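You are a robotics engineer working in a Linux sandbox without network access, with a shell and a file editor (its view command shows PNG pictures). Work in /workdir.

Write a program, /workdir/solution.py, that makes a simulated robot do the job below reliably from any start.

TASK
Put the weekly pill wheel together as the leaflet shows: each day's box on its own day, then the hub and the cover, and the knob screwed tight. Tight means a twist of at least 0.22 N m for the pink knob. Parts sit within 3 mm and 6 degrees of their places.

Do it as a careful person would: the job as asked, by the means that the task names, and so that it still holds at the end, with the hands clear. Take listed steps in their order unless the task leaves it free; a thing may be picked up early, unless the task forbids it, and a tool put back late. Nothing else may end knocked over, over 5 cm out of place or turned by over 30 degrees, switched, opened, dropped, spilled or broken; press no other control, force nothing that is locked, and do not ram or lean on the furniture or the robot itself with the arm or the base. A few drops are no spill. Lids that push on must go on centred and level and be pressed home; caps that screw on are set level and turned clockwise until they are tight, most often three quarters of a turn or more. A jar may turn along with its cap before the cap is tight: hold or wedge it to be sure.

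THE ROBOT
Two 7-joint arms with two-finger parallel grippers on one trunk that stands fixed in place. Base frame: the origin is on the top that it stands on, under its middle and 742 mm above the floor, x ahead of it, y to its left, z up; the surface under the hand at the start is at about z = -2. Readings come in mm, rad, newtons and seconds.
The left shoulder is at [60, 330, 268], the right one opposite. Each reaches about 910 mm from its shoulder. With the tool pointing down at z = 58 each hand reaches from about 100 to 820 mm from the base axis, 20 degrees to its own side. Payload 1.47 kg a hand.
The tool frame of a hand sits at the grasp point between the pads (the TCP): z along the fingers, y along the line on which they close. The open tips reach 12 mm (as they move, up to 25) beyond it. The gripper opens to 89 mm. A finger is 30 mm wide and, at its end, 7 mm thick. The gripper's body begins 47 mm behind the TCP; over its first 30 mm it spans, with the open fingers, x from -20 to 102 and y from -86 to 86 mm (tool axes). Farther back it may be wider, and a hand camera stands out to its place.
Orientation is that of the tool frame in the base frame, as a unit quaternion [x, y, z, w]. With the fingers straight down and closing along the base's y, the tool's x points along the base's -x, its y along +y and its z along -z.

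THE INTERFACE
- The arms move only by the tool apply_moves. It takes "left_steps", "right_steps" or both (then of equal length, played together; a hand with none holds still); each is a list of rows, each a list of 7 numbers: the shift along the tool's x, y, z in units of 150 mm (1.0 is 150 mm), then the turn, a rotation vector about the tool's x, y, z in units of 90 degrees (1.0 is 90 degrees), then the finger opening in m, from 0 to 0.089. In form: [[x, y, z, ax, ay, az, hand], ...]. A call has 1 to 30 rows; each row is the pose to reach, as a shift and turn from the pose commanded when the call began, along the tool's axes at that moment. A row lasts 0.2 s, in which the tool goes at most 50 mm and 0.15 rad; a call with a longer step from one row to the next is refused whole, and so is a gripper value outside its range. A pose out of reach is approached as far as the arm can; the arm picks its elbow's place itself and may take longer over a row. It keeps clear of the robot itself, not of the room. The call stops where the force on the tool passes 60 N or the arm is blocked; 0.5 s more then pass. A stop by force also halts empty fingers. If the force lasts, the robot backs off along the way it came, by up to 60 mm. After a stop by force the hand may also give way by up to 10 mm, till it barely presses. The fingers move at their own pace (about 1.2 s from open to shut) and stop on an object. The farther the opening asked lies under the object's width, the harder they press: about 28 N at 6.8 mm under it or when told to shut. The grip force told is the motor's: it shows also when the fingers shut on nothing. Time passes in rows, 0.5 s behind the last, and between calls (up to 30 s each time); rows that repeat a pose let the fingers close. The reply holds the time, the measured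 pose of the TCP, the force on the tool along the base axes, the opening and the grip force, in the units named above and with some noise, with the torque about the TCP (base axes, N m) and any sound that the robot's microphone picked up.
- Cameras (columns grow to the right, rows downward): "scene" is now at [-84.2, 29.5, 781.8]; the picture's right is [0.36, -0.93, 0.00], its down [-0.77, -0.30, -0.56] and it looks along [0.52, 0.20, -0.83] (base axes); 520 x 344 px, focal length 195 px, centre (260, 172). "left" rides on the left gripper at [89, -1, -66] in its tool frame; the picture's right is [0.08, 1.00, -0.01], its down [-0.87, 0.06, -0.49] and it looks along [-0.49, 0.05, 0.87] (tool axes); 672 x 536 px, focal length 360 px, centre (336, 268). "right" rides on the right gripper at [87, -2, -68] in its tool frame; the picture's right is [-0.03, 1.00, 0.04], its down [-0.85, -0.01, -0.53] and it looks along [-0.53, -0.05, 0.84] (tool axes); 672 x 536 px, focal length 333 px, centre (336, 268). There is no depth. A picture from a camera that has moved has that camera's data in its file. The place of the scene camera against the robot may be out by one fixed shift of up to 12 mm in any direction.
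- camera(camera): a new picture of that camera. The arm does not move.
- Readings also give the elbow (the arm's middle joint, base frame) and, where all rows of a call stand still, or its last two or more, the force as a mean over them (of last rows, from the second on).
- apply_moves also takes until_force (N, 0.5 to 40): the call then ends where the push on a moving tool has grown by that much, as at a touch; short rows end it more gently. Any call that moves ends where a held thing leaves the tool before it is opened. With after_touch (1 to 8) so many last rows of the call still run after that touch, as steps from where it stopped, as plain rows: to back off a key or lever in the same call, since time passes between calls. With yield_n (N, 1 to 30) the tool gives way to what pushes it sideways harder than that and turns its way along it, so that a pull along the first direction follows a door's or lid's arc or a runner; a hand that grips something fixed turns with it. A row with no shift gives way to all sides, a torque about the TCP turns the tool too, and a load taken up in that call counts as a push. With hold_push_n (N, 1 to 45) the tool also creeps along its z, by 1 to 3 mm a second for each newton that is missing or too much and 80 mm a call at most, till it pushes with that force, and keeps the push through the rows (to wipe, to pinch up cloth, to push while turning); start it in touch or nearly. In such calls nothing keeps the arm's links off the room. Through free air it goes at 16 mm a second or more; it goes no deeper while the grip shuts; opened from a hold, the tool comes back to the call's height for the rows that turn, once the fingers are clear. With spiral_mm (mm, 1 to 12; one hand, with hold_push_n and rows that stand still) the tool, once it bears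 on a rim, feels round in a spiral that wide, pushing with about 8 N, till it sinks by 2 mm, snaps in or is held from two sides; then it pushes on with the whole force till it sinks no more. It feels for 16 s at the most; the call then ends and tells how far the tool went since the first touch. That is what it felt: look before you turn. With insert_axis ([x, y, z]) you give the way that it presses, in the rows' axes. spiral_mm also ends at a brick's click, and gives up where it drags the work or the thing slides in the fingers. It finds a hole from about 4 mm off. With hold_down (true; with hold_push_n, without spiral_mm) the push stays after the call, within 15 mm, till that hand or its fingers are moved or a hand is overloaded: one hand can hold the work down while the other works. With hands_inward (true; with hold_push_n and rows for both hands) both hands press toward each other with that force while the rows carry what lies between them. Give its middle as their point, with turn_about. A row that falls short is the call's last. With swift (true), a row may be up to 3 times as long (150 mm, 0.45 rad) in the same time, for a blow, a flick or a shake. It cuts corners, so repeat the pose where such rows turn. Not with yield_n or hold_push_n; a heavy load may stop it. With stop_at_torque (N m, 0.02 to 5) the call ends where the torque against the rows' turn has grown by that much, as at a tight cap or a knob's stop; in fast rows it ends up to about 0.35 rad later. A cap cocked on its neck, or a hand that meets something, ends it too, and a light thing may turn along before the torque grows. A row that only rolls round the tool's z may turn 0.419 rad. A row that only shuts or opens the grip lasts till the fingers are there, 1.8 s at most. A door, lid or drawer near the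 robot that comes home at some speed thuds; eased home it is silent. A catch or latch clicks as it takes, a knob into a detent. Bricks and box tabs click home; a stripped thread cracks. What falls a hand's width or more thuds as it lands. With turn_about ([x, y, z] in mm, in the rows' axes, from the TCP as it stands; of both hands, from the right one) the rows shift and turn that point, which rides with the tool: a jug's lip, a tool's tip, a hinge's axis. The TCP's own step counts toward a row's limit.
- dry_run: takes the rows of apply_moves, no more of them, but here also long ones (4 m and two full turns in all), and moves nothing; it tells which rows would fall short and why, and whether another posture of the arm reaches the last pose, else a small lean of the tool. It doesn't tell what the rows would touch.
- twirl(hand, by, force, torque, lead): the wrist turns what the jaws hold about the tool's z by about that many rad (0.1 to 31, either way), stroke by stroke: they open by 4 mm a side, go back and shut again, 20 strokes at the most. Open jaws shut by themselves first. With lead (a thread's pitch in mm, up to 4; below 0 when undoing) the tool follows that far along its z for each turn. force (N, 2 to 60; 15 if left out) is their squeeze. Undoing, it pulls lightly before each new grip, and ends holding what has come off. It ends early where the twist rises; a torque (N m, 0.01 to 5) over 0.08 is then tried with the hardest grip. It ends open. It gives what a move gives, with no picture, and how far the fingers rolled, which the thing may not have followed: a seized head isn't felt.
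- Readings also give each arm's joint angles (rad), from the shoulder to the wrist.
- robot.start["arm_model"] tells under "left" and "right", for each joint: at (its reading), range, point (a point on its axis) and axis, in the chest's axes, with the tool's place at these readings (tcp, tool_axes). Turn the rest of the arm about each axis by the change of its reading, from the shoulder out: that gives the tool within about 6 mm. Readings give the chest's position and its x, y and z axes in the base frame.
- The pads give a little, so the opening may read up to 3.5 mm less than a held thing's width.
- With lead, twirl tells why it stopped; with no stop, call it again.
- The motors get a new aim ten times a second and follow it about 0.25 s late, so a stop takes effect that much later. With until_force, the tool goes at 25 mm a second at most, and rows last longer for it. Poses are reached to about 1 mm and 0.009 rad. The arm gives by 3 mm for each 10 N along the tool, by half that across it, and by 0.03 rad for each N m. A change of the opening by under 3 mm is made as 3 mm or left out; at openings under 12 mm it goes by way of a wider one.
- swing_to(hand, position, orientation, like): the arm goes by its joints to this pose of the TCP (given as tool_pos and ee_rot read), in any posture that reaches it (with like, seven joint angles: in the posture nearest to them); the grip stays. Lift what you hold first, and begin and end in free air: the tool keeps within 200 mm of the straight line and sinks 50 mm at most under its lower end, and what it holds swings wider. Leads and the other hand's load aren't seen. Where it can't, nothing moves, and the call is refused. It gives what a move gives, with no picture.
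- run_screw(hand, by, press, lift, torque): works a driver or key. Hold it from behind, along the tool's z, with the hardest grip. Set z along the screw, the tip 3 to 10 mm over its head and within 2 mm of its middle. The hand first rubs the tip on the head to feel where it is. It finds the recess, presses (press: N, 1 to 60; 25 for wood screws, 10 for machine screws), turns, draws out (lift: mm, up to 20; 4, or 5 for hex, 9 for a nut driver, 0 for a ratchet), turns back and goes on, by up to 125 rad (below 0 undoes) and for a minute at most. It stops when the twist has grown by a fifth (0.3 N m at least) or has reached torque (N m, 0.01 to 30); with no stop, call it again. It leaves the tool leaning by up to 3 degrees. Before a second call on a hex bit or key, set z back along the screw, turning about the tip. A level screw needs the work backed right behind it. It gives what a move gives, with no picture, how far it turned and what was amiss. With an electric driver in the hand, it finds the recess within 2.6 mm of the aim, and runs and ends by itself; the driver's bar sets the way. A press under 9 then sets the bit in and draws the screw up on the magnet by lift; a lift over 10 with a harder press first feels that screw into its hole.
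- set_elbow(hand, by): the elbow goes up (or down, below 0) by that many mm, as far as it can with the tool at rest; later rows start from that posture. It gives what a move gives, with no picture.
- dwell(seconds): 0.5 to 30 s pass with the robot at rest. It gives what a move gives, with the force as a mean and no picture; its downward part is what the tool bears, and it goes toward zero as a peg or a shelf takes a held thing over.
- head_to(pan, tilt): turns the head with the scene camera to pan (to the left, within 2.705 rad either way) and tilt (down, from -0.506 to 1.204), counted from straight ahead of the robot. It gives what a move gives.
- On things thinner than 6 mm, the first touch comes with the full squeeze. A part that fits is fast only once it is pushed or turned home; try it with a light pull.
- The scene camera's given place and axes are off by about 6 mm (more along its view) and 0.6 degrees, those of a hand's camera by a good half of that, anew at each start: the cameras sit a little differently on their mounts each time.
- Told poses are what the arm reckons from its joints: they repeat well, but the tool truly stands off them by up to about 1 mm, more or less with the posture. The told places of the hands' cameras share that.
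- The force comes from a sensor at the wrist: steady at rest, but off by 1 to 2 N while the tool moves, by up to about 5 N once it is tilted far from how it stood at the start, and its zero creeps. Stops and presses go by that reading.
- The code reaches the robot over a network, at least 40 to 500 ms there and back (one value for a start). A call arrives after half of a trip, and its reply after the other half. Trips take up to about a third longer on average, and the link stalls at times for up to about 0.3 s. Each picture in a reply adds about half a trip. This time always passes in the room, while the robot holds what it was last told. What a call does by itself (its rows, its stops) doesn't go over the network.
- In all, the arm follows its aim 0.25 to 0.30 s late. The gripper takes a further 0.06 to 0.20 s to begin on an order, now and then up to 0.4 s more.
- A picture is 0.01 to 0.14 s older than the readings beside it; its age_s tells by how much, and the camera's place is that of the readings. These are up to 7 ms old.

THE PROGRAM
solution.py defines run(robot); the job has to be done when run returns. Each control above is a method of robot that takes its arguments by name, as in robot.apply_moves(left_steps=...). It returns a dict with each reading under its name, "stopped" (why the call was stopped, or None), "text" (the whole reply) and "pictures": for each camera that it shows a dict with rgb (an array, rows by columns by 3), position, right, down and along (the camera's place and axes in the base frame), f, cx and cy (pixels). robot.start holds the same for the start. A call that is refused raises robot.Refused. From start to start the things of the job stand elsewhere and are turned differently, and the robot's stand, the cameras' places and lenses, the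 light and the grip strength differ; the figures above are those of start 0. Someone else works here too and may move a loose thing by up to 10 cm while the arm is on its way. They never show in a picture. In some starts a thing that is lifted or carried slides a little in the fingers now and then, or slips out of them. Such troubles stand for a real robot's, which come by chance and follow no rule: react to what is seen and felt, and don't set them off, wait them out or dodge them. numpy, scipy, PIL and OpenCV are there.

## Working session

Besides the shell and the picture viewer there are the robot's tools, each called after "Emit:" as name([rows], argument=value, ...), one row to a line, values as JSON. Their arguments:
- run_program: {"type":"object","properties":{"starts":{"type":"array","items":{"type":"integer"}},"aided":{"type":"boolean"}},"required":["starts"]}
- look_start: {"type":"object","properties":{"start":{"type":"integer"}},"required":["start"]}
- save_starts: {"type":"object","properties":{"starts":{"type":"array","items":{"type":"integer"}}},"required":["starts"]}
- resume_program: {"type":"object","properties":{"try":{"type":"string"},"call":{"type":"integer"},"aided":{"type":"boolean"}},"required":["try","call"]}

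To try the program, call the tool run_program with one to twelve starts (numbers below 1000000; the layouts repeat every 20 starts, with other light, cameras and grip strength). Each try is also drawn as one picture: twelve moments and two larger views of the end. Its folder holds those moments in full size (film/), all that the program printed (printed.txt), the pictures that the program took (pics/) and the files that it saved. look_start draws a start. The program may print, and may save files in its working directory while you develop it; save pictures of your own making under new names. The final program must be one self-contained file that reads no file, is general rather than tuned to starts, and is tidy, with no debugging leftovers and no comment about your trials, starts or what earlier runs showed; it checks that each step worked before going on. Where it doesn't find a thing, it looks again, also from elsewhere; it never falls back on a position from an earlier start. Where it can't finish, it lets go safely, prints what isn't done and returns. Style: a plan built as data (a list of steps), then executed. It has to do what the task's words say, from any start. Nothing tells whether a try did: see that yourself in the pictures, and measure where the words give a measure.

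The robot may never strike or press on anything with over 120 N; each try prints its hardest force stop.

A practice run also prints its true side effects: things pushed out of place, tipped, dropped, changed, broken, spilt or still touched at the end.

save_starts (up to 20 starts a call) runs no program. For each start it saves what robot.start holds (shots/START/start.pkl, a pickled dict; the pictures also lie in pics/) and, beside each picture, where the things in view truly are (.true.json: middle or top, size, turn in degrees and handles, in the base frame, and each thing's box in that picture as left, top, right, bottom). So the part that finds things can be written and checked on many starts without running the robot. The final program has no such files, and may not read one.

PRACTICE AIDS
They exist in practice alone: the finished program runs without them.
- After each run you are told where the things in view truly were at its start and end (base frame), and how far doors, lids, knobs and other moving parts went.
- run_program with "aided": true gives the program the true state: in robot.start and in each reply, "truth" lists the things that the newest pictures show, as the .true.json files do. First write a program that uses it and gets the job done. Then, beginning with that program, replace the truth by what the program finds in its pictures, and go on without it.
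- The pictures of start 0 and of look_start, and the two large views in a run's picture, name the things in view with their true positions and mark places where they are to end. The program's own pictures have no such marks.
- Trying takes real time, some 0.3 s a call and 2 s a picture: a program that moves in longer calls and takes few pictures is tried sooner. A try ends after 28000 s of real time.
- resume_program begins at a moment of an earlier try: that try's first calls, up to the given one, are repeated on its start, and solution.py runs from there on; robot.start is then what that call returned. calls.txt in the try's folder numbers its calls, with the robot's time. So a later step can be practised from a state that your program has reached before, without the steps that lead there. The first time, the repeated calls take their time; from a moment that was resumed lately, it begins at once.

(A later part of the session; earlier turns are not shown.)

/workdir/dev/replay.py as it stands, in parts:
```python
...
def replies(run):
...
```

```bash
cd /workdir && sed -n 292,345p src/f_job.py; ls runs* 2>/dev/null | tail -5; ls; cat dev/res.py; cat dev/ed.py; cat dev/lg.sh
```

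```text
    # ------------------------------------------------------------------ the knob

    def see_knob(self, arm, view):
        """How high the knob stands over its seat, or None if it isn't upright on the post."""
        table, knob = self.table, self.table.knob
        self.require_dish(arm, view)
        fit = max((Fit([view], knob.shape, table.dish @ knob.seat @ shift(z=height), (1, 1, 3, 0.01, 0.01))
                   for height in np.arange(0, knob.mouth + 1, 1.5)), key=lambda fit: fit.score)
        off_centre, height, turned = knob.misfit(inv(table.dish) @ fit.pose)
        knob.pose = fit.pose if fit.is_good(0.5) and off_centre < 3 and turned < 0.1 else None
        return None if knob.pose is None else height

    def stroke(self, arm, home):
        """Turn the gripped knob through the wrist's range, keeping the dish down at home; False if it binds."""
        back, before = np.clip((home - self.table.dish)[:2, 3], -5, 5), arm.pose
        arm.push(np.r_[back, -4])
        axis = shift(*(arm.pose - before)[:3, 3]) @ self.table.knob.pose
        free = arm.twist(axis, arm.roll(arm.pose) + STROKE_ROLL, stop_at_torque=0.1)
        arm.push(4 * UP)
        return free

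    def brace(self, pose):
        """Press the wheel on the table with the left hand's open fingers, one each side of the knob."""
        arm = self.left
        arm.set_gap(WIDE_OPEN)
        arm.swing(shift(z=10) @ pose @ shift(z=-170))
        arm.go(shift(z=10) @ pose @ shift(z=-50), step=20)
        clear = arm.feel_to(shift(z=6) @ pose, step=5)
        rest = arm.read("wrist_force")
        if not clear or arm.feel_to(shift(z=-4) @ pose):
            raise Trouble("the left hand did not meet the cover where it should")
        for _ in range(6):
            force = arm.read("wrist_force") - rest
            arm.push(np.r_[np.clip(0.4 * force[:2], -2, 2), max(0.3 * (force[2] - BRACE_FORCE - 2), -4)])

    def two_hand_poses(self):
        """Poses in which the hands lean apart, the left one on the cover, the right one on the knob."""
        table, knob = self.table, self.table.knob

        def poses(side):
            brace = shift(*table.dish[:3, 3]) @ turn(z=side) @ shift(6, 0, COVER_PLATE * table.scale) @ turn(y=0.66)
            pinch = shift(*knob.pose[:3, 3] + 8 * UP) @ turn(z=side + np.pi + 0.2) @ turn(y=0.44)
            return brace @ shift(-15, 0, tip_reach(WIDE_OPEN)) @ DOWN, pinch @ shift(z=tip_reach(knob.width)) @ DOWN

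        def merit(side):
            rooms = [arm.room(pose @ shift(z=-back), table.obstacles)
                     for arm, pose in zip((self.left, self.right), poses(side)) for back in (0, 110)]
            return min(*rooms, 30) - 10 * abs(side - np.pi / 2)

        return poses(max(np.radians(np.arange(20, 161, 5)), key=merit))

    # ------------------------------------------------------------------ the plan's steps

041_start7
042_start13
042_start16
042_start4
042_start6
__pycache__
data
dev
pics
runs
shots
solution.py
src
start0
"""res.py run : a short digest of each try of a run"""
import sys,glob,re;sys.path.insert(0,'/workdir/dev')
from replay import *
for d in sorted(glob.glob(f'/workdir/runs/{int(sys.argv[1]):03d}_*'),key=os.path.getmtime):
    s=d.split('start')[-1];L=open(d+'/log.txt').read().split('\n');R=replies(f'{sys.argv[1]}/{s}')
    tw=[o['right_torque'][2] for n,kw,o in R if 'turn_about' in kw and 'stop_at_torque' not in kw]
    print(f'== {s}: aside',sum('> move_aside' in l for l in L),'finds',sum('> find ' in l for l in L),'held looks',sum(' see_held at' in l for l in L),'strokes',sum('stop_at_torque' in kw for n,kw,o in R),'twists',len(tw),tw[-8:])
    for l in L:
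        if re.search(r'^ *\d+  TROUBLE|REFUSED|!!|left the tool|short|sound|blocked|thud|crack|over 60',l) or ('#' in l and not re.search('touch|torque grew',l)): print('  ',re.sub(r' +',' ',re.sub(r'at \[.*?\| ','',l))[:170])
def sub(f,a,b):
    import glob
    f=glob.glob(f'/workdir/src/{f}_*.py')[0] if len(f)==1 else f
    s=open(f).read();assert s.count(a)==1,(f,s.count(a),a);open(f,'w').write(s.replace(a,b))
#!/bin/bash
# lg.sh run from to [grep -v pattern]
r=${1%%/*}; s=${1#*/}; [ "$s" = "$1" ] && s="*"; f=$(ls -d /workdir/runs/$(printf %03d $r)_start$s)/log.txt
awk -v a=$2 -v b=$3 '$1>=a && $1<=b' $f | grep -Ev "${4:-^$}" | sed -E 's/  +/ /g; s/\[ /[/g; s/ \]/]/g; s/apply_moves stopped in //; s/ hand\)/)/' | cut -c1-190
```

```bash
cd /workdir && cat dev/replay.py; cat dev/pic.py
```

```text
"""usage (import): R=replay(run, upto=None, keep=(calls...), own=True) -> namespace; own=True uses the run's own solution.py"""
import sys,glob,pickle,json,os,io,numpy as np,cv2
class Stop(BaseException): pass
class Refused(Exception): pass
def rundir(run): r,_,s=str(run).partition('/');return glob.glob(f'/workdir/runs/{int(r):03d}_start{s or "*"}')[0]
def replies(run):
    d=rundir(run);f=open(d+'/replies.pkl','rb');out=[]
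    while True:
        try: out.append(pickle.load(f))
        except EOFError: break
    pics=[p for p in sorted(glob.glob(d+'/pics/*.png'),key=lambda p:int(os.path.basename(p).split('_')[0])) if not os.path.basename(p).startswith('000')]
    k=0
    for i,(n,kw,o) in enumerate(out):
        if isinstance(o,dict):
            for c,p in o['pictures'].items():
                if i==0: p['file']=f'{d}/pics/000_{c}.png'
                elif k<len(pics): p['file']=pics[k];k+=1
    return out
def withrgb(o):
    if not isinstance(o,dict): return o
    return {**o,'pictures':{c:{**p,'rgb':cv2.imread(p['file'])[...,::-1].copy()} for c,p in o['pictures'].items()}}
class Robot:
    replay=True;Refused=Refused
    def __init__(s,run,upto):
        s.all=replies(run);s.i=0;s.upto=upto or len(s.all)-1;s.start=withrgb(s.all[0][2])
    def __getattr__(s,name):
        def f(**kw):
            s.i+=1
            if s.i>s.upto: raise Stop
            n,k,o=s.all[s.i]
            if n!=name: print('DIVERGED at',s.i,n,name);raise Stop
            if isinstance(o,str): raise Refused(o)
            return withrgb(o)
        return f
def source(run=None):
    if run is not None: return open(rundir(run)+'/solution.py').read()
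    return ''.join(open(f).read() for f in sorted(glob.glob('/workdir/src/?_*.py'))+['/workdir/dev/wrap.py'])
def replay(run,upto=None,keep=(),own=True,out=None):
    ns={};exec(compile(source(run if own else None),'solution.py','exec'),ns)
    G=ns['_G'];G.out=out or io.StringIO();G.views=set(keep)
    init=ns['Job'].__init__
    def i2(s,r): init(s,r);ns['job']=s
    ns['Job'].__init__=i2
    try: ns['run'](Robot(run,upto))
    except Stop: pass
    return ns
def draw(fit,view=None,size=600,pad=25,full=False):
    v=view or fit.views[0];h=fit.shape.at(fit.placed(v,fit.change));c=v.unhidden(h.edges,h.solids+fit.hiders.solids)
    if c.sum()<2: return cv2.resize(np.uint8(v.image[...,::-1]),(size,size))
    px,n=v.trace(h.edges[c,0],h.edges[c,1]);m,cl=v.nearest_edges(px,n,1.5)
    lo,hi=(np.zeros(2),v.size*1.) if full else (px.min(0)-pad,px.max(0)+pad);w=(hi-lo).max();lo=(lo+hi-w)/2;k=size/w
    im=cv2.warpAffine(np.ascontiguousarray(v.image[...,::-1]).astype(np.uint8),np.array([[k,0,-lo[0]*k],[0,k,-lo[1]*k]]),(size,size),flags=cv2.INTER_CUBIC)
    for p,a,b in zip((px-lo)*k,m,cl): cv2.circle(im,tuple(int(round(x*8)) for x in p),12,(0,0,255) if b<.3 or abs(a)>1 else (255,255,0) if abs(a)<.5 else (255,0,0),-1,cv2.LINE_AA,3)
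    cv2.putText(im,f'{getattr(fit,"n","")} {fit.score:.2f}',(5,18),0,.6,(255,0,255),2)
    return im
def sheet(ims,cols=3,out='/tmp/a.png'):
    ims=ims+[ims[0]*0]*(-len(ims)%cols);cv2.imwrite(out,np.vstack([np.hstack(ims[i:i+cols]) for i in range(0,len(ims),cols)]))
if __name__=='__main__':
    # replay.py run call[:i,j] ... : draws the best fit of each shape at these calls
    run=sys.argv[1];calls=[int(a) for a in sys.argv[2:]]
    ns=replay(run,max(calls),calls);ims=[]
    for c in calls:
        groups={}
        for f in ns['_G'].fits:
            if f.n==c: groups.setdefault((len(f.shape.samples),tuple(f.shape.spots)),[]).append(f)
        ims+=[draw(max(g,key=lambda f:f.score),size=480) for g in groups.values()]
    sheet(ims,min(len(ims),4 if len(ims)>6 else 3))
"""pic.py run call... : the pictures of these calls side by side"""
import sys;sys.path.insert(0,'/workdir/dev')
from replay import *
R=replies(sys.argv[1]);ims=[]
for c in sys.argv[2:]:
    for p in R[int(c)][2]['pictures'].values():
        im=cv2.resize(cv2.imread(p['file']),(672,536) if len(sys.argv)<7 else (448,357),interpolation=cv2.INTER_AREA);cv2.putText(im,c,(5,18),0,.6,(255,0,255),2);ims.append(im)
sheet(ims,min(len(ims),2 if len(ims)<5 else 3))
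```

```bash
cd /workdir && rm -rf 041_start7 042_start* 2>/dev/null; ls runs | tail -8; python dev/res.py 42; dev/lg.sh 42/16 0 70
```

```text
041_start19
041_start4
041_start6
041_start7
042_start13
042_start16
042_start4
042_start6
== 13: aside 0 finds 8 held looks 27 strokes 0 twists 0 []
    254 TROUBLE screw_on the dish is not where it was
    279 TROUBLE screw_on the dish is not where it was
    304 TROUBLE screw_on the dish is not where it was
    329 TROUBLE screw_on the dish is not where it was
    354 TROUBLE screw_on the dish is not where it was
    379 TROUBLE screw_on the dish is not where it was
== 6: aside 1 finds 3 held looks 25 strokes 18 twists 12 [0.14, 0.08, 0.23, 0.2, 0.26, 0.16, 0.4, 0.39]
    252 TROUBLE install the dish is not where it was
    278 TROUBLE screw_on the dish is not where it was
== 4: aside 3 finds 4 held looks 27 strokes 13 twists 8 [0.08, 0.04, 0.11, -0.07, 0.19, 0.09, 0.34, 0.4]
    57 # apply_moves stopped in row 15 (left hand): the held thing left the tool 
    57 TROUBLE install the green box slipped out of the fingers
== 16: aside 0 finds 4 held looks 27 strokes 19 twists 30 [0.05, 0.22, 0.06, 0.23, 0.03, 0.25, 0.04, 0.25]
    24 TROUBLE calibrate the dish is not where it was
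    34 TROUBLE calibrate the dish is not where it was
    235 TROUBLE install the fingers missed the hub
    497 # apply_moves stopped in row 3 (left hand): the held thing left the tool 
 0 > survey t=0
 1 spot_dish 0.95 at [299.5 69.5 -0.] tilt 0.0/0 err [-3.5 2.5 8.] 0.2 yaw -134.0 scores 70/52 69/52 66/45
 1 spot_leaflet True [624.35 61.02 -2.1] -86.77 [[623.0, 58.0, 124.0], -87.0] scores 65/88 63/81 52/88 57/75
 5 > calibrate right t=12.8
 7 spot_dish 0.90 at [308.1 65.8 -0.1] tilt 0.0/0 err [5.1 -1.2 7.9] 0.1 yaw -134.0 scores 91/99 46/91 46/89
 9 spot_dish 0.92 at [300.1 60.2 0.] tilt 0.0/0 err [-2.9 -6.8 8.] 0.0 yaw -134.0 scores 53/98 45/87 48/65
 12 spot_dish 0.91 at [297.3 70.9 -0.1] tilt 0.0/0 err [-5.7 3.9 7.9] 0.0 yaw -134.0 scores 53/99 44/82 45/65
 15 # row 13 (right): touch 
 16 calibrate 145.54 [145.0, 145.0, 56.0] at [302.3 66.2 -9.] tilt 0.0/0 err [-0.7 -0.8 -1.] -0.2 yaw -134.0 [-4.14 0.53 -3.13] 0.92 scores 92/99 91/99 53/99
 16 > calibrate left t=38.4
 19 track_dish False at [302.3 66.2 -9.] tilt 0.0/0 err [-0.7 -0.8 -1.] -0.2 yaw -134.0 scores 42/95 38/99
 19 spot_dish 1.00 at [306. 66.5 -1.9] tilt 0.0/0 err [3. -0.5 6.1] -0.2 yaw -134.0 scores 86/100 66/83 42/96 33/37
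 21 track_dish False at [306. 66.5 -1.9] tilt 0.0/0 err [3. -0.5 6.1] -0.2 yaw -134.0 scores 47/94 43/100
 21 spot_dish 1.00 at [301.2 64.1 -2.5] tilt 0.0/0 err [-1.8 -2.9 5.5] -0.2 yaw -134.0 scores 94/100 43/93 41/86 32/40
 24 track_dish False at [301.2 64.1 -2.5] tilt 0.0/0 err [-1.8 -2.9 5.5] -0.2 yaw -134.0 scores 42/94 39/99
 24 spot_dish None at [301.2 64.1 -2.5] tilt 0.0/0 err [-1.8 -2.9 5.5] -0.2 yaw -134.0 scores 49/98 52/91 39/82 32/47
 24 TROUBLE calibrate the dish is not where it was
 24 > recover t=55.0
 25 > find_dish left t=57.2
 27 track_dish True at [302.9 70.3 -8.8] tilt 0.0/0 err [-0.1 3.3 -0.8] -0.1 yaw -134.0 scores 51/94 41/62
 27 > calibrate left t=59.6
 29 track_dish False at [302.9 70.3 -8.8] tilt 0.0/0 err [-0.1 3.3 -0.8] -0.1 yaw -134.0 scores 45/98 40/100
 29 spot_dish 1.00 at [305.4 66.4 -2.5] tilt 0.0/0 err [2.4 -0.6 5.5] -0.2 yaw -134.0 scores 90/100 46/99 26/50
 31 track_dish False at [305.4 66.4 -2.5] tilt 0.0/0 err [2.4 -0.6 5.5] -0.2 yaw -134.0 scores 45/93 36/99
 31 spot_dish 1.00 at [301.2 64.3 -2.2] tilt 0.0/0 err [-1.8 -2.7 5.8] -0.2 yaw -134.0 scores 91/100 45/100 18/22
 34 track_dish False at [301.2 64.3 -2.2] tilt 0.0/0 err [-1.8 -2.7 5.8] -0.2 yaw -134.0 scores 42/96 38/99
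 34 spot_dish None at [301.2 64.3 -2.2] tilt 0.0/0 err [-1.8 -2.7 5.8] -0.2 yaw -134.0 scores 50/99 52/93 41/80 32/47
 34 TROUBLE calibrate the dish is not where it was
 34 > recover t=73.2
 35 > find_dish left t=75.4
 37 track_dish True at [303.4 70.2 -8.8] tilt 0.0/0 err [0.4 3.2 -0.8] -0.1 yaw -134.0 scores 50/96 41/71
 37 > calibrate left t=77.8
 39 track_dish False at [303.4 70.2 -8.8] tilt 0.0/0 err [0.4 3.2 -0.8] -0.1 yaw -134.0 scores 46/98 42/98
 39 spot_dish 1.00 at [305.7 66.5 -2.3] tilt 0.0/0 err [2.7 -0.5 5.7] -0.2 yaw -134.0 scores 91/100 71/87 52/100 35/41
 41 track_dish False at [305.7 66.5 -2.3] tilt 0.0/0 err [2.7 -0.5 5.7] -0.2 yaw -134.0 scores 47/95 45/100
 41 spot_dish 1.00 at [301.1 64.4 -2.7] tilt 0.0/0 err [-1.9 -2.6 5.3] -0.2 yaw -134.0 scores 94/100 44/91 38/82 33/39
 44 track_dish False at [301.1 64.4 -2.7] tilt 0.0/0 err [-1.9 -2.6 5.3] -0.2 yaw -134.0 scores 43/100 42/100
 44 spot_dish 1.00 at [300.9 65.5 -5.8] tilt 0.0/0 err [-2.1 -1.5 2.2] 1.1 yaw -134.0 scores 51/99 51/91 38/86 29/41
 47 # row 18 (left): touch 
 48 calibrate 145.54 [145.0, 145.0, 56.0] at [302.5 66.7 -8.2] tilt 0.0/0 err [-0.5 -0.3 -0.2] -0.2 yaw -134.0 [0.85 -2.71 5.79] 0.92 scores 94/100 92/100 91/100 71/87
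 48 > install green box t=101.4
 48 > find green box t=101.4
 51 track_dish True at [302. 67.3 -8.1] tilt 0.0/0 err [-1. 0.3 -0.1] -0.1 yaw -134.0 scores 81/91
 51 spot green box True at [309.6 308. -4.3] tilt 0.0/0 err [0.6 -0. 0.7] 0.1 scores 87/100 86/100 70/100 52/100
 51 spot yellow box True at [361.9 341.1 -1.] tilt 0.0/0 err [1.9 -0.9 4.] -0.4 scores 92/91 89/91 58/90 51/89
 51 spot orange box True at [291.6 219.1 -3.6] tilt 0.0/0 err [-0.4 0.1 1.4] -0.8 scores 92/86 91/86 68/83 54/77
 51 spot red box True at [463.4 232.3 -4.6] tilt 0.0/0 err [-0.6 -0.7 0.4] 0.1 scores 98/100 97/100 59/85 52/80
 51 spot purple box True at [357.8 410.2 -4.9] tilt 0.0/0 err [0.8 0.2 0.1] -0.6 scores 83/100 82/100 75/89 52/82
 51 spot blue box True at [360.1 237.4 -3.6] tilt 0.0/0 err [0.1 0.4 1.4] 0.4 scores 94/100 93/100 60/96 53/100
 51 spot teal box True at [435.1 349.4 -3.7] tilt 0.0/0 err [0.1 -0.6 1.3] -0.1 scores 89/100 87/100 63/77 52/89
 54 spot green box True at [308.9 307.9 -4.8] tilt 0.0/0 err [-0.1 -0.1 0.2] 0.4 scores 81/100 80/100 40/91
 58 pick green box lean 0.00 True roll 1.38 gap -0.12 room 50.14
 62 track_dish True at [303. 66.5 -8.1] tilt 0.0/0 err [-0. -0.5 -0.1] -0.1 yaw -134.0 scores 93/100
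 62 see_held at [345.7 49.4 54.8] tilt 0.4/0 err [0.8 0.4 -0.2] -0.4 in tool [2.6 -0.4 42.1] misfit [2.92 58.25 0.01] sc 0.88 scores 93/100 88/100
 65 track_dish True at [303. 66.5 -8.1] tilt 0.0/0 err [0. -0.5 -0.1] -0.2 yaw -134.0 scores 91/96
 65 see_held at [348.2 51.2 9.7] tilt 0.4/0 err [0.2 0.3 -1.3] -0.4 in tool [2.5 -0.2 42.2] misfit [0.53 13.14 0.01] sc 0.86 scores 91/96 86/100
 69 track_dish True at [303.1 66.3 -8.1] tilt 0.0/0 err [0.1 0.3 -0.1] -0.5 yaw -134.0 scores 91/100
 69 see_held at [348.2 51. -2.7] tilt 0.3/0 err [0.2 1. -0.7] 0.5 in tool [2.4 -0.3 42.2] misfit [0.55 0.74 0.01] sc 0.80 scores 91/100 83/100 80/100
```

```bash
cd /workdir && dev/lg.sh 42/16 360 520 'track_dish'
```

```text
 360 twist True F [1.9 -0.1 4.2] T [0.02 0.07 -0.02] [128.0, -141.0]
 365 see_knob 1.94 at [301.1 65.2 38.5] tilt 0.1/0 err [0.1 0.2 -1.5] yaw 128.0 scores 85/100 84/100
 370 twist True F [-1.4 0.6 5.3] T [0.09 0.05 -0.01] [-148.0, -142.0]
 375 see_knob 1.51 at [304.2 65.7 38.2] tilt 0.2/0 err [0.2 -0.3 -0.8] yaw -149.0 scores 82/100
 380 twist True F [0.7 1.1 3.8] T [0.16 0.09 -0.02] [-64.0, -144.0]
 385 see_knob 0.68 at [303.6 64.7 37.1] tilt 0.1/0 err [-0.4 -0.3 -0.9] yaw -64.0 scores 82/100
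 390 twist True F [0.3 -0.2 5.] T [-0.08 0.04 -0.01] [24.0, -145.0]
 395 see_knob -0.16 at [301.8 65.6 36.3] tilt 0.2/0 err [-0.2 -0.4 -0.7] yaw 24.0 scores 89/100 37/56
 399 # row 7 (right): the torque grew by the amount asked 
 399 twist False F [0.4 -0.9 0.3] T [0.06 0.04 -0.04] [-16.0, -143.0]
 401 > tighten t=746.7
 406 see_knob -0.28 at [302.3 67.5 36.1] tilt 0.1/0 err [-0.7 -0.5 -0.9] yaw -16.0 scores 86/100
 410 > brace t=761.1
 414 # row 5 (left): touch 
 423 twist True F [3.1 0.9 0.2] T [-0.04 0.03 0.] [-28.0, -143.0]
 424 twist True F [3.7 1.8 0.1] T [-0.04 -0.01 -0.03] [-39.0, -143.0]
 428 twist True F [3.1 0.9 -0.2] T [-0.05 0.04 0.] [-51.0, -143.0]
 429 twist True F [2.5 1.2 -0.2] T [-0.04 -0.03 0.03] [-62.0, -143.0]
 433 twist True F [-0.5 -0.3 2.1] T [0.03 -0.17 0.09] [-74.0, -143.0]
 434 twist True F [-1.1 0. 3.1] T [-0.05 0. 0.09] [-86.0, -143.0]
 438 twist True F [2.8 0.1 1.2] T [0.06 0.03 0.09] [-98.0, -143.0]
 439 twist True F [4.1 1.6 -0.2] T [0.04 0. 0.07] [-110.0, -143.0]
 443 twist True F [3.1 2.6 -0.2] T [0.02 -0.25 0.13] [-121.0, -143.0]
 444 twist True F [2.6 -0.1 -0.3] T [0.01 -0.03 0.13] [-131.0, -143.0]
 448 twist True F [2.5 0.5 1.4] T [0.02 -0.03 0.13] [-134.0, -143.0]
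 449 twist True F [2.7 1.7 -0.1] T [0.07 -0.06 0.16] [-144.0, -143.0]
 453 twist True F [2.7 0.8 -0.2] T [0.01 -0.06 0.1] [-144.0, -143.0]
 454 twist True F [2.6 0.5 0.] T [-0.08 -0.07 0.18] [-145.0, -143.0]
 458 twist True F [3.6 1.1 0.] T [-0.01 0.03 0.13] [-146.0, -143.0]
 459 twist True F [2.8 -0.1 -0.2] T [0.04 -0.01 0.16] [-146.0, -143.0]
 463 twist True F [2.1 1.9 0.4] T [0. -0.13 0.12] [-147.0, -143.0]
 464 twist True F [2.8 -1.1 -0.1] T [-0.02 0.06 0.09] [-148.0, -143.0]
 468 twist True F [0.6 0.2 -0.3] T [0.03 -0.16 0.07] [-152.0, -143.0]
 469 twist True F [0.1 0.7 0.] T [-0.06 -0.01 0.09] [-152.0, -143.0]
 473 twist True F [1.7 0.1 1.3] T [-0.01 -0.22 0.24] [-161.0, -143.0]
 474 twist True F [4.2 1.8 0.1] T [-0.04 -0.14 0.21] [-167.0, -144.0]
 478 twist True F [3.3 1.8 0.] T [-0.01 -0.04 0.05] [-167.0, -143.0]
 479 twist True F [3.9 2.5 -0.2] T [0. -0.15 0.22] [-172.0, -144.0]
 483 twist True F [2. 1.4 -0.2] T [-0.01 -0.06 0.06] [-172.0, -143.0]
 484 twist True F [2.3 -0.6 0.2] T [-0.02 -0.09 0.23] [-174.0, -144.0]
 488 twist True F [2. 2.1 -0.2] T [-0.01 -0.04 0.03] [-174.0, -144.0]
 489 twist True F [3.9 2.9 -0.2] T [-0.04 -0.2 0.25] [-174.0, -144.0]
 493 twist True F [3.2 2.5 -0.1] T [0.02 -0.17 0.04] [-174.0, -144.0]
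 494 twist True F [1.8 0.7 -0.1] T [-0.09 -0.23 0.25] [-175.0, -144.0]
 497 # row 3 (left): the held thing left the tool 
 498 > inspect t=894.5
 504 check_seats at [300.2 71.5 -9.1] tilt 0.0/0 err [-0.8 -0.5 -1.1] -0.3 yaw -142.0 | cov[0.63 0.08 0.] at [299.6 71.5 16.2] tilt 0.0/0 err [-0.4 -0.5 -0.8] scores 80/100
 506 check_seats at [300.1 71.5 -9.2] tilt 0.0/0 err [-0.9 -0.5 -1.2] -0.3 yaw -142.0 | kno[0.19 -0.04 0.] at [299.9 71.4 36.5] tilt 0.0/0 err [-1.1 -0.6 -0.5] yaw -173.0 scores 84/100 83/10
 508 cpu 42.73
```

```bash
cd /workdir && ls runs/042_start16 | head -20; cat runs/042_start16/printed.txt | tail; ls dev data; ls runs
```

```text
calls.txt
film
film.png
held.pkl
log.txt
pics
printed.txt
replies.pkl
solution.py
calibrate left: the dish is not where it was
calibrate left: the dish is not where it was
install hub: the fingers missed the hub
knob tightened with 0.28 N m
the pill wheel is put together
data:
held_37.pkl
held_38.pkl

dev:
aid1.py
aided_run.py
aided_v1.py
base.py
dist.py
ed.py
fric.py
held_data.py
held_test.py
hues.py
knob10.py
knob11.py
knob12.py
knob2.py
knob3.py
knob4.py
knob5.py
knob6.py
knob7.py
knob8.py
knob9.py
lg.sh
m1.py
m2.py
m3.py
mk.sh
mont.py
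motion.py
off.py
pic.py
probe.py
replay.py
res.py
summ.py
t1.py
t2.py
t3.py
t4.py
t5.py
t6.py
t7.py
t8.py
vis0.py
wrap.py
002_start0
003_start0
005_start0
006_start13
007_start13
008_start7
009_start16
010_start16
011_start5
012_start5
013_start16
014_start36
015_start36
016_start36
017_start36
018_start36
019_start36
020_start36
021_start36
022_start36
023_start0
023_start1
023_start16
023_start2
023_start3
023_start36
023_start4
023_start5
023_start6
023_start7
023_start8
023_start9
024_start36
025_start36
026_start36
027_start36
028_start16
028_start36
029_start36
030_start16
031_start16
032_start36
033_start36
035_start16
036_start36
037_start36
038_start36
039_start0
039_start36
040_start0
040_start36
041_start13
041_start16
041_start19
041_start4
041_start6
041_start7
042_start13
042_start16
042_start4
042_start6
```

```bash
cd /workdir && for r in 40/36 40/0 41/7 42/6 42/4; do echo == $r; dev/lg.sh $r 0 900 | sed -n '/> tighten/,$p' | grep twist | sed -E 's/.*T \[(.*)\] \[(.*), (.*)\]/\1 \2/' | awk '{printf "%s@%d ", $3, $4}'; echo; done
```

```text
== 40/36
0.04@-52 0.04@-63 0.04@-74 0.02@-86 0.09@-97 0.13@-108 0.1@-120 0.12@-131 0.25@-142 0.06@-154 0.23@-165 0.32@-176 0.31@173 0.39@161 
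== 40/0
-0.06@-138 -0.04@-149 0.02@-161 -0.03@-172 0.04@177 0.15@166 0.23@160 0.19@149 0.36@140 0.27@133 0.18@131 0.33@124 
== 41/7
0.05@65 0.07@54 0.09@43 0.08@31 0.16@18 0.2@7 0.3@-3 0.18@-8 0.28@-14 0.31@-25 0.21@-25 0.31@-25 0.19@-25 0.29@-26 0.14@-26 0.17@-26 0.14@-26 0.22@-26 0.21@-26 0.19@-26 0.21@-27 0.13@-27 0.23@-27 0.09@-27 0.23@-28 0.14@-28 0.22@-28 0.08@-28 0.28@-28 0.07@-28 0.22@-28 0.07@-28 0.22@-29 0.05@-29 0.23@-29 0.05@-29 0.24@-30 0.07@-30 0.28@-30 0.09@-30 0.27@-31 0.1@-31 0.28@-31 0.11@-31 0.26@-31 0.11@-31 0.26@-32 0.08@-32 0.28@-32 0.14@-32 0.26@-32 0.08@-32 0.27@-32 0.11@-32 0.24@-32 0.07@-32 0.23@-33 0.12@-33 0.29@-40 0.22@-41 0.29@-42 0.24@-47 0.17@-47 0.31@-50 0.11@-51 0.29@-51 0.17@-51 0.27@-52 0.17@-52 0.31@-52 0.16@-52 0.29@-53 0.11@-53 0.31@-53 0.18@-54 0.29@-54 0.15@-54 0.31@-54 
== 42/6
0.03@-124 0.03@-135 0.03@-146 0.08@-158 0.14@-169 0.08@180 0.23@169 0.2@158 0.26@148 0.16@146 0.4@135 0.39@124 
== 42/4
0.08@-83 0.04@-95 0.11@-106 -0.07@-118 0.19@-129 0.09@-140 0.34@-151 0.4@-162 
```

```bash
cd /workdir && grep -l twirl runs/*/calls.txt; for f in $(grep -l twirl runs/*/calls.txt); do d=$(dirname $f); echo == $d; grep twirl $f | head -4 | cut -c1-250; grep -i -E 'twirl|rolled' $d/printed.txt | head -4 | cut -c1-400; done; head -c 1500 dev/fric.py
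```

```text
def run(robot):
    K = Link(robot); L, R = Arm(K, 'left'), Arm(K, 'right')
    s = K.T['pill wheel dish']['size'][0] / 156; d = K.pose('pill wheel dish'); x, y, z = d[:3, 3]; o = R.outward(d)
    R.move(shift(z=max(0, 330 - R.aim[2, 3])) @ R.aim)
    R.swing(hand_pose(x, y, z + 140, o)); g = hand_pose(x, y, z + 45 * s + 25, o)
    R.move(g, gap=30); R.set_gap(0)
    def rows(r, **kw): K.call('apply_moves', right_steps=[[a / 150, b / 150, c / 150, 0, 0, 0, 0] for a, b, c in r], **kw); return np.array(R.read('wrist_force'))
    f0 = rows([(0, 0, 0)] * 3); gf = R.read('gripper_force')
    rows([(0, 0, 6)] * 2)
    f1 = rows([(0, b, 0) for b in (2, 4, 6, 8, 10)]) - f0; f2 = rows([(0, -b, 0) for b in (2, 4, 6, 8, 10, 12)]) - f0
    mu = norm((f1 - f2)[:2]) / (f1[2] + f2[2] + 2)
    rows([(0, 2, 0)])
    cap = [round((rows([(0, 0, 1.5), (0, 0, 3), (0, 0, 4.5)]) - f0)[2]) for i in range(5)]
    print('RES s %.2f grip %.1f %.1f mu %.2f N %.1f cap %s' % (s, gf, R.read('gripper_force'), mu, f1[2], cap))
```

```bash
cd /workdir && python - <<'E'
import sys;sys.path.insert(0,'dev')
from replay import *
R=replies('42/16')
for c in (395,406):
    p=list(R[c][2]['pictures'].values())[0];print(p['file'])
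im=cv2.imread(list(R[395][2]['pictures'].values())[0]['file'])
cv2.imwrite('/tmp/a.png',cv2.resize(im[200:536,150:520],None,fx=2.2,fy=2.2,interpolation=cv2.INTER_CUBIC))
for c in range(446,480):
    n,kw,o=R[c];print(c,o['t'],o['right_finger_gap'],o['right_gripper_force'],o['right_torque'],o['left_torque'],o['left_wrist_force'])
E
```

```text
/workdir/runs/042_start16/pics/446_right.png
/workdir/runs/042_start16/pics/457_right.png
446 818.1 37.6 0.1 [0.01, -0.05, -0.04] [0.23, -0.16, 0.03] [-2.9, -2.3, 31.0]
447 819.5 29.6 27.5 [0.0, -0.07, -0.07] [0.21, -0.16, 0.03] [-2.7, -2.2, 31.0]
448 820.9 29.6 27.8 [0.02, -0.03, 0.13] [0.21, -0.18, 0.0] [-2.7, -2.1, 30.9]
449 822.2 29.6 28.1 [0.07, -0.06, 0.16] [0.23, -0.18, -0.03] [-3.0, -1.8, 31.4]
450 823.5 38.4 0.0 [0.0, -0.01, -0.03] [0.22, -0.18, -0.01] [-2.7, -2.0, 30.9]
451 825.4 38.4 0.0 [0.0, -0.02, -0.04] [0.22, -0.17, 0.02] [-2.7, -2.2, 31.0]
452 826.9 29.6 27.7 [-0.03, -0.07, -0.06] [0.22, -0.18, 0.02] [-2.7, -2.1, 30.9]
453 828.2 29.6 28.0 [0.01, -0.06, 0.1] [0.23, -0.19, -0.01] [-2.7, -2.1, 30.9]
454 829.5 29.6 27.7 [-0.08, -0.07, 0.18] [0.23, -0.22, -0.03] [-2.6, -2.3, 30.7]
455 830.6 38.4 0.0 [-0.04, -0.03, -0.05] [0.23, -0.19, -0.01] [-2.7, -2.1, 30.9]
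456 832.5 38.4 0.1 [-0.02, -0.04, -0.04] [0.22, -0.18, 0.01] [-2.6, -2.2, 30.7]
457 833.8 29.6 28.3 [-0.01, -0.08, -0.07] [0.22, -0.19, 0.03] [-2.6, -2.1, 30.7]
458 835.1 29.6 28.1 [-0.01, 0.03, 0.13] [0.23, -0.21, -0.01] [-2.7, -2.1, 30.7]
459 836.4 29.6 28.2 [0.04, -0.01, 0.16] [0.22, -0.2, -0.04] [-2.5, -2.1, 30.4]
460 837.7 38.4 0.0 [0.02, -0.02, -0.02] [0.22, -0.22, 0.01] [-2.8, -2.1, 30.6]
461 839.6 38.4 0.0 [0.01, -0.01, -0.04] [0.21, -0.21, 0.02] [-2.6, -2.1, 30.5]
462 840.9 29.6 28.0 [0.04, -0.06, -0.08] [0.24, -0.2, 0.04] [-2.5, -2.2, 30.7]
463 842.2 29.6 27.9 [0.0, -0.13, 0.12] [0.2, -0.2, -0.01] [-2.5, -2.0, 30.5]
464 843.5 29.6 27.5 [-0.02, 0.06, 0.09] [0.21, -0.22, -0.02] [-2.4, -2.1, 30.2]
465 844.5 38.4 0.0 [-0.01, -0.03, -0.04] [0.21, -0.21, 0.0] [-2.5, -2.0, 30.6]
466 846.5 38.4 0.0 [-0.03, -0.01, -0.03] [0.22, -0.2, 0.02] [-2.4, -2.0, 30.5]
467 847.7 29.6 27.9 [-0.02, 0.01, -0.01] [0.21, -0.21, 0.03] [-2.4, -1.9, 30.5]
468 849.0 29.6 27.8 [0.03, -0.16, 0.07] [0.23, -0.22, -0.01] [-2.3, -1.9, 30.3]
469 850.3 29.6 27.9 [-0.06, -0.01, 0.09] [0.21, -0.24, -0.02] [-2.3, -2.0, 30.3]
470 851.8 37.6 0.1 [-0.04, -0.01, -0.04] [0.21, -0.23, 0.01] [-2.4, -1.9, 30.4]
471 853.7 37.6 0.0 [0.0, -0.01, -0.04] [0.24, -0.23, 0.04] [-2.4, -2.1, 30.4]
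472 855.2 29.6 28.1 [0.02, -0.04, -0.04] [0.22, -0.22, 0.03] [-2.2, -2.0, 30.2]
473 856.4 29.6 28.3 [-0.01, -0.22, 0.24] [0.22, -0.23, -0.02] [-2.3, -1.9, 30.3]
474 857.8 29.6 27.5 [-0.04, -0.14, 0.21] [0.21, -0.26, -0.06] [-2.4, -1.7, 30.3]
475 860.0 37.6 0.1 [-0.06, -0.01, -0.03] [0.23, -0.25, -0.01] [-2.4, -1.9, 30.3]
476 861.9 37.6 0.3 [-0.02, -0.03, -0.04] [0.23, -0.25, 0.01] [-2.3, -1.9, 30.2]
477 863.4 29.6 27.5 [-0.01, -0.07, -0.06] [0.23, -0.22, 0.01] [-2.6, -1.7, 30.8]
478 864.6 29.2 28.1 [-0.01, -0.04, 0.05] [0.21, -0.24, 0.0] [-2.5, -1.6, 30.7]
479 865.9 29.6 28.3 [0.0, -0.15, 0.22] [0.24, -0.23, -0.06] [-2.6, -1.6, 31.0]
```

View /tmp/a.png

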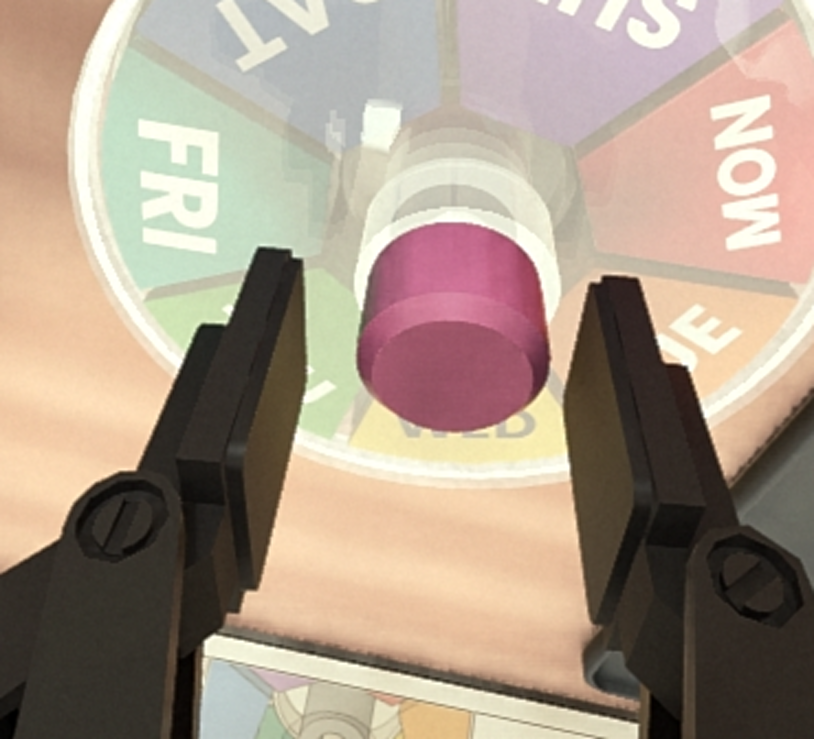

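```bash
cd /workdir && grep -c twirl dev/*.py runs/*/solution.py | grep -v ':0'; head -5 runs/042_start16/calls.txt; tail -3 runs/042_start16/calls.txt; for r in 009_start16 010_start16 013_start16 028_start16 030_start16 031_start16 035_start16; do echo == $r; head -c 900 runs/$r/printed.txt; echo; done; grep -h RES runs/023*/printed.txt
```

```text
1 0.1 s camera
2 3.5 s apply_moves
3 5.4 s apply_moves
4 9.2 s swing_to
5 12.8 s swing_to
506 904.6 s camera
507 906.1 s apply_moves
508 909.4 s swing_to
== 009_start16
   # 2 set_elbow  {'left hand out of reach, approached as far as the arm can': 'row 1'}
   # 4 set_elbow  {'right hand out of reach, approached as far as the arm can': 'row 1'}
   # 7 camera  {'taken': ''}
   # 10 camera  {'taken': ''}
   # 13 camera  {'taken': ''}
   # 15 camera  {'taken': ''}
   # 17 camera  {'taken': ''}
   # 19 camera  {'taken': ''}
23 grip green day box [309.2, 308.5, 30.6] F [-0.5, -0.3, 0.5] T [0.07, -0.08, 0.0] gap 42.8 27.4 elb [ 29. 311. 564.]
25 carried [347.2, 51.8, 91.9] F [-0.5, -0.3, -0.1] T [0.04, -0.06, -0.01] gap 42.8 27.8 elb [ 97. 294. 561.]
   # 27 camera  {'taken': ''}
Traceback (most recent call last):
  File "solution.py", line 155, i
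== 010_start16
   # 2 set_elbow  {'left hand out of reach, approached as far as the arm can': 'row 1'}
   # 4 set_elbow  {'right hand out of reach, approached as far as the arm can': 'row 1'}
23 grip green day box [308.8, 307.9, 30.6] F [-0.6, 0.2, 0.4] T [-0.03, -0.09, -0.01] gap 42.8 27.1 elb [ 30. 311. 564.]
25 carried [348.1, 52.3, 91.2] F [-0.1, -0.5, 0.2] T [0.07, -0.01, 0.0] gap 42.8 27.8 elb [ 98. 293. 561.]
   held [348.0, 53.0, 40.0] 72.0 0 [347.5  52.6  27. ]
   # 28 apply_moves stopped in row 12 (left hand): the force on the tool changed by as much as was asked; the commanded  {'stopped in row 12 (left hand)': "the force on the tool changed by as much as was asked; the commanded pose now lies on the row's line, as far along as the tool got"}
28 down [348.1, 52.7, 31.3] F [-0.3, -0.5, 0.6] T [0.05, -0.07, 0.01] gap 42.8 27.1 elb [139. 268. 548.]
   above seat -1.0
29 open [348.0, 52.7, 31.3]
== 013_start16
start [454.1, -88.3, 240.3] [0.452, -0.03, 0.098, 2.039, 0.003, 1.134, -2.594] [97.2, -306.0, 562.0] [7.9, 422.9, 546.1]
elbow [454.0, -88.0, 330.1] [0.447, -0.056, 0.099, 1.812, 0.007, 1.389, -2.595] [90.0, -310.0, 564.0] [-5.8, 389.9, 551.8]
survey [389.8, -219.7, 330.3] [0.033, -0.459, 0.225, 2.173, 0.103, 1.417, 0.22] [-24.0, -320.9, 552.9] [-26.8, 319.0, 553.0]
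park [380.2, -380.4, 299.8] [-0.086, -0.531, -0.056, 2.325, -0.028, 1.349, -0.129] [-43.1, -323.9, 547.1] [-26.8, 319.0, 553.0]
calib [293.1, 84.7, 95.9] [0.171, 0.34, 0.916, 2.18, -0.386, 0.791, 2.419] [178.9, -267.1, 534.1] [-74.0, 319.9, 532.9]
calib [293.0, 49.8, 142.1] [-0.428, 0.49, 1.538, 2.232, -0.602, 0.983, 0.445] [209.1, -340.0, 526.0] [-74.0, 319.9, 532.9]
calib [323.6, 65.8, 97.1] [-0.286, 0.96, 1.475, 2.107, -1.059, 1.203, -1.429] [308.0, -348.0, 431.9] [-74.0, 319.9, 532.9]
hub [294.0, -308.7, 90.0] [-2.185, 1.
== 028_start16
[-0.9  0.1]
12 on 77.0 F [-0.3, 0.4, 0.4] Tz 0.0 rel 34.0 -134.0 45.0
seat 37.544871794871796
64 coarse 70.6 F [0.3, 0.1, 0.0] Tz -0.01 rel 205.0 -140.0 38.0
70 hold [310.2, 119.0, 24.2] F [-0.8, -0.6, 18.7] T [0.05, 0.03, 0.03] gap 23.1 1.9 elb [109. 295. 560.]
73 tight 73.4 F [1.0, -12.1, 11.2] Tz 0.12 rel 224.0 -148.0 38.0
74 tight 70.5 F [-4.4, -15.2, 11.0] Tz 0.15 rel 257.0 -147.0 38.0
75 tight 70.2 F [-3.7, -13.6, 8.6] Tz 0.05 rel 290.0 -143.0 38.0
79 tight 73.6 F [7.4, 4.1, 5.7] Tz -0.2 rel 177.0 -158.0 38.0
80 tight 72.1 F [7.1, -1.0, 5.9] Tz 0.03 rel 171.0 -158.0 38.0
81 tight 72.2 F [7.9, -1.8, 6.2] Tz 0.05 rel 155.0 -158.0 38.0
   # 85 apply_moves stopped in row 4 (right hand): the held thing left the tool; the commanded pose is now the measured  {'stopped in row 4 (right hand)': 'the held thing left the tool; the commanded pose is now the measured one'}
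85 tight 81.1 F [3.3, 
== 030_start16
6 touch [305.1, 122.1, 24.8] F [-0.2, 0.0, 0.6] T [-0.01, -0.08, 0.03] gap 0.0 22.3 elb [ 95. 303. 562.]
[304.71789978 121.89976164  25.63616466]
7 hold [305.1, 121.9, 24.3] F [-6.9, 3.0, 26.5] T [0.19, 0.11, 0.07] gap 0.0 22.2 elb [ 96. 303. 562.]
F [-6.0, -2.5, 1.3] Tz 0.47 rel 221.0 -143.0 26.6
F [-16.6, -2.1, 3.3] Tz 0.99 rel 231.0 -151.0 29.4

== 031_start16
6 touch [304.7, 124.2, 24.6] F [-0.4, -0.4, 0.7] T [0.04, -0.08, 0.04] gap 0.0 21.8 elb [ 98. 306. 562.]
[304.79312249 123.41921023  25.7551717 ]
7 hold [305.3, 123.8, 24.1] F [-7.9, 4.7, 26.8] T [0.16, 0.15, 0.03] gap 0.0 21.8 elb [ 99. 305. 562.]
F [1.6, 0.3, -0.1] T [-0.02, -0.09, -0.02] rel 226.0 -140.0 [-5.7, 3.8, 24.5] [0.1, 0.09, 0.0]
F [0.2, -0.8, -0.1] T [0.02, -0.04, 0.0] rel 245.0 -141.0 [-5.2, 3.5, 24.0] [0.1, 0.07, 0.0]
F [0.6, -0.2, 0.2] T [0.03, -0.16, -0.01] rel 265.0 -141.0 [-3.7, 2.7, 22.6] [0.08, 0.04, 0.0]
F [0.0, -0.2, -0.3] T [-0.01, -0.07, 0.0] rel 284.0 -142.0 [-3.3, 2.4, 22.2] [0.06, 0.02, 0.0]
F [-0.2, -0.2, -0.1] T [0.01, -0.03, -0.01] rel 305.0 -142.0 [-2.4, 1.8, 21.2] [0.04, 0.0, 0.01]
F [0.1, -0.2, -0.2] T [0.0, 0.01, 0.0] rel 324.0 -142.0 [-2.1, 1.7, 21.1] [0.04, 0.0, 0.0]
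F [1.5, 0.4, -0.1] T [0.01, -0.07, -0.02] rel 345.0 -142.0 [-1.5, 1.2, 20.3] [0.02, -
== 035_start16
mast 0 (115, "the arm would meet the robot's body")
mast 45 (90, "the arm would meet the robot's body")
mast 90 (105, "the arm would meet the robot's body")
mast 135 (90, "the arm would meet the robot's body")
mast 180 ok
mast 225 (90, "the arm would meet the robot's body")
base 0 0 50 (165, 'joint 4 at its end (1 is at the shoulder')
base 0 0 130 (125, "the arm would meet the robot's body")
base 90 0 50 (165, 'joint 4 at its end (1 is at the shoulder')
base 90 0 130 (150, "the arm would meet the robot's body")
base 130 0 50 (165, 'joint 4, 7 at its end (1 is at the shoul')
base 130 0 130 (120, "the arm would meet the robot's body")
base 165 0 50 (195, "the arm would meet the robot's body")
base 165 0 130 (165, "the arm would meet the robot's body")
base -165 0 50 (165, 'joint 4 at its end (1 is at the shoulder')
base -165 0 130 (165, "the arm would meet the robot's body")
base 0 12 50 (
RES s 1.08 grip 23.0 23.2 mu 0.04 N 0.1 cap [0, 0, 0, 0, 0]
RES s 1.03 grip 28.1 27.5 mu 0.33 N 9.0 cap [18, 27, 31, 41, 46]
RES s 0.93 grip 27.8 27.0 mu 0.30 N 7.9 cap [17, 17, 17, 17, 16]
RES s 1.04 grip 28.0 28.2 mu 0.40 N 7.6 cap [16, 19, 19, 20, 20]
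RES s 0.92 grip 27.8 27.9 mu 0.23 N 8.2 cap [17, 25, 30, 31, 32]
RES s 0.93 grip 27.6 27.9 mu 0.18 N 9.5 cap [18, 26, 32, 40, 44]
RES s 1.07 grip 27.5 27.6 mu 0.35 N 8.2 cap [18, 28, 28, 29, 30]
RES s 1.00 grip 28.0 28.3 mu 0.17 N 9.1 cap [17, 24, 28, 28, 28]
RES s 1.02 grip 27.7 27.8 mu 0.15 N 11.2 cap [20, 26, 27, 27, 27]
RES s 1.03 grip 28.3 27.9 mu 0.23 N 7.3 cap [15, 18, 18, 19, 19]
RES s 0.96 grip 27.8 28.2 mu 0.20 N 8.2 cap [15, 20, 22, 23, 23]
RES s 1.01 grip 28.3 27.8 mu 0.17 N 9.3 cap [17, 23, 27, 27, 27]
```

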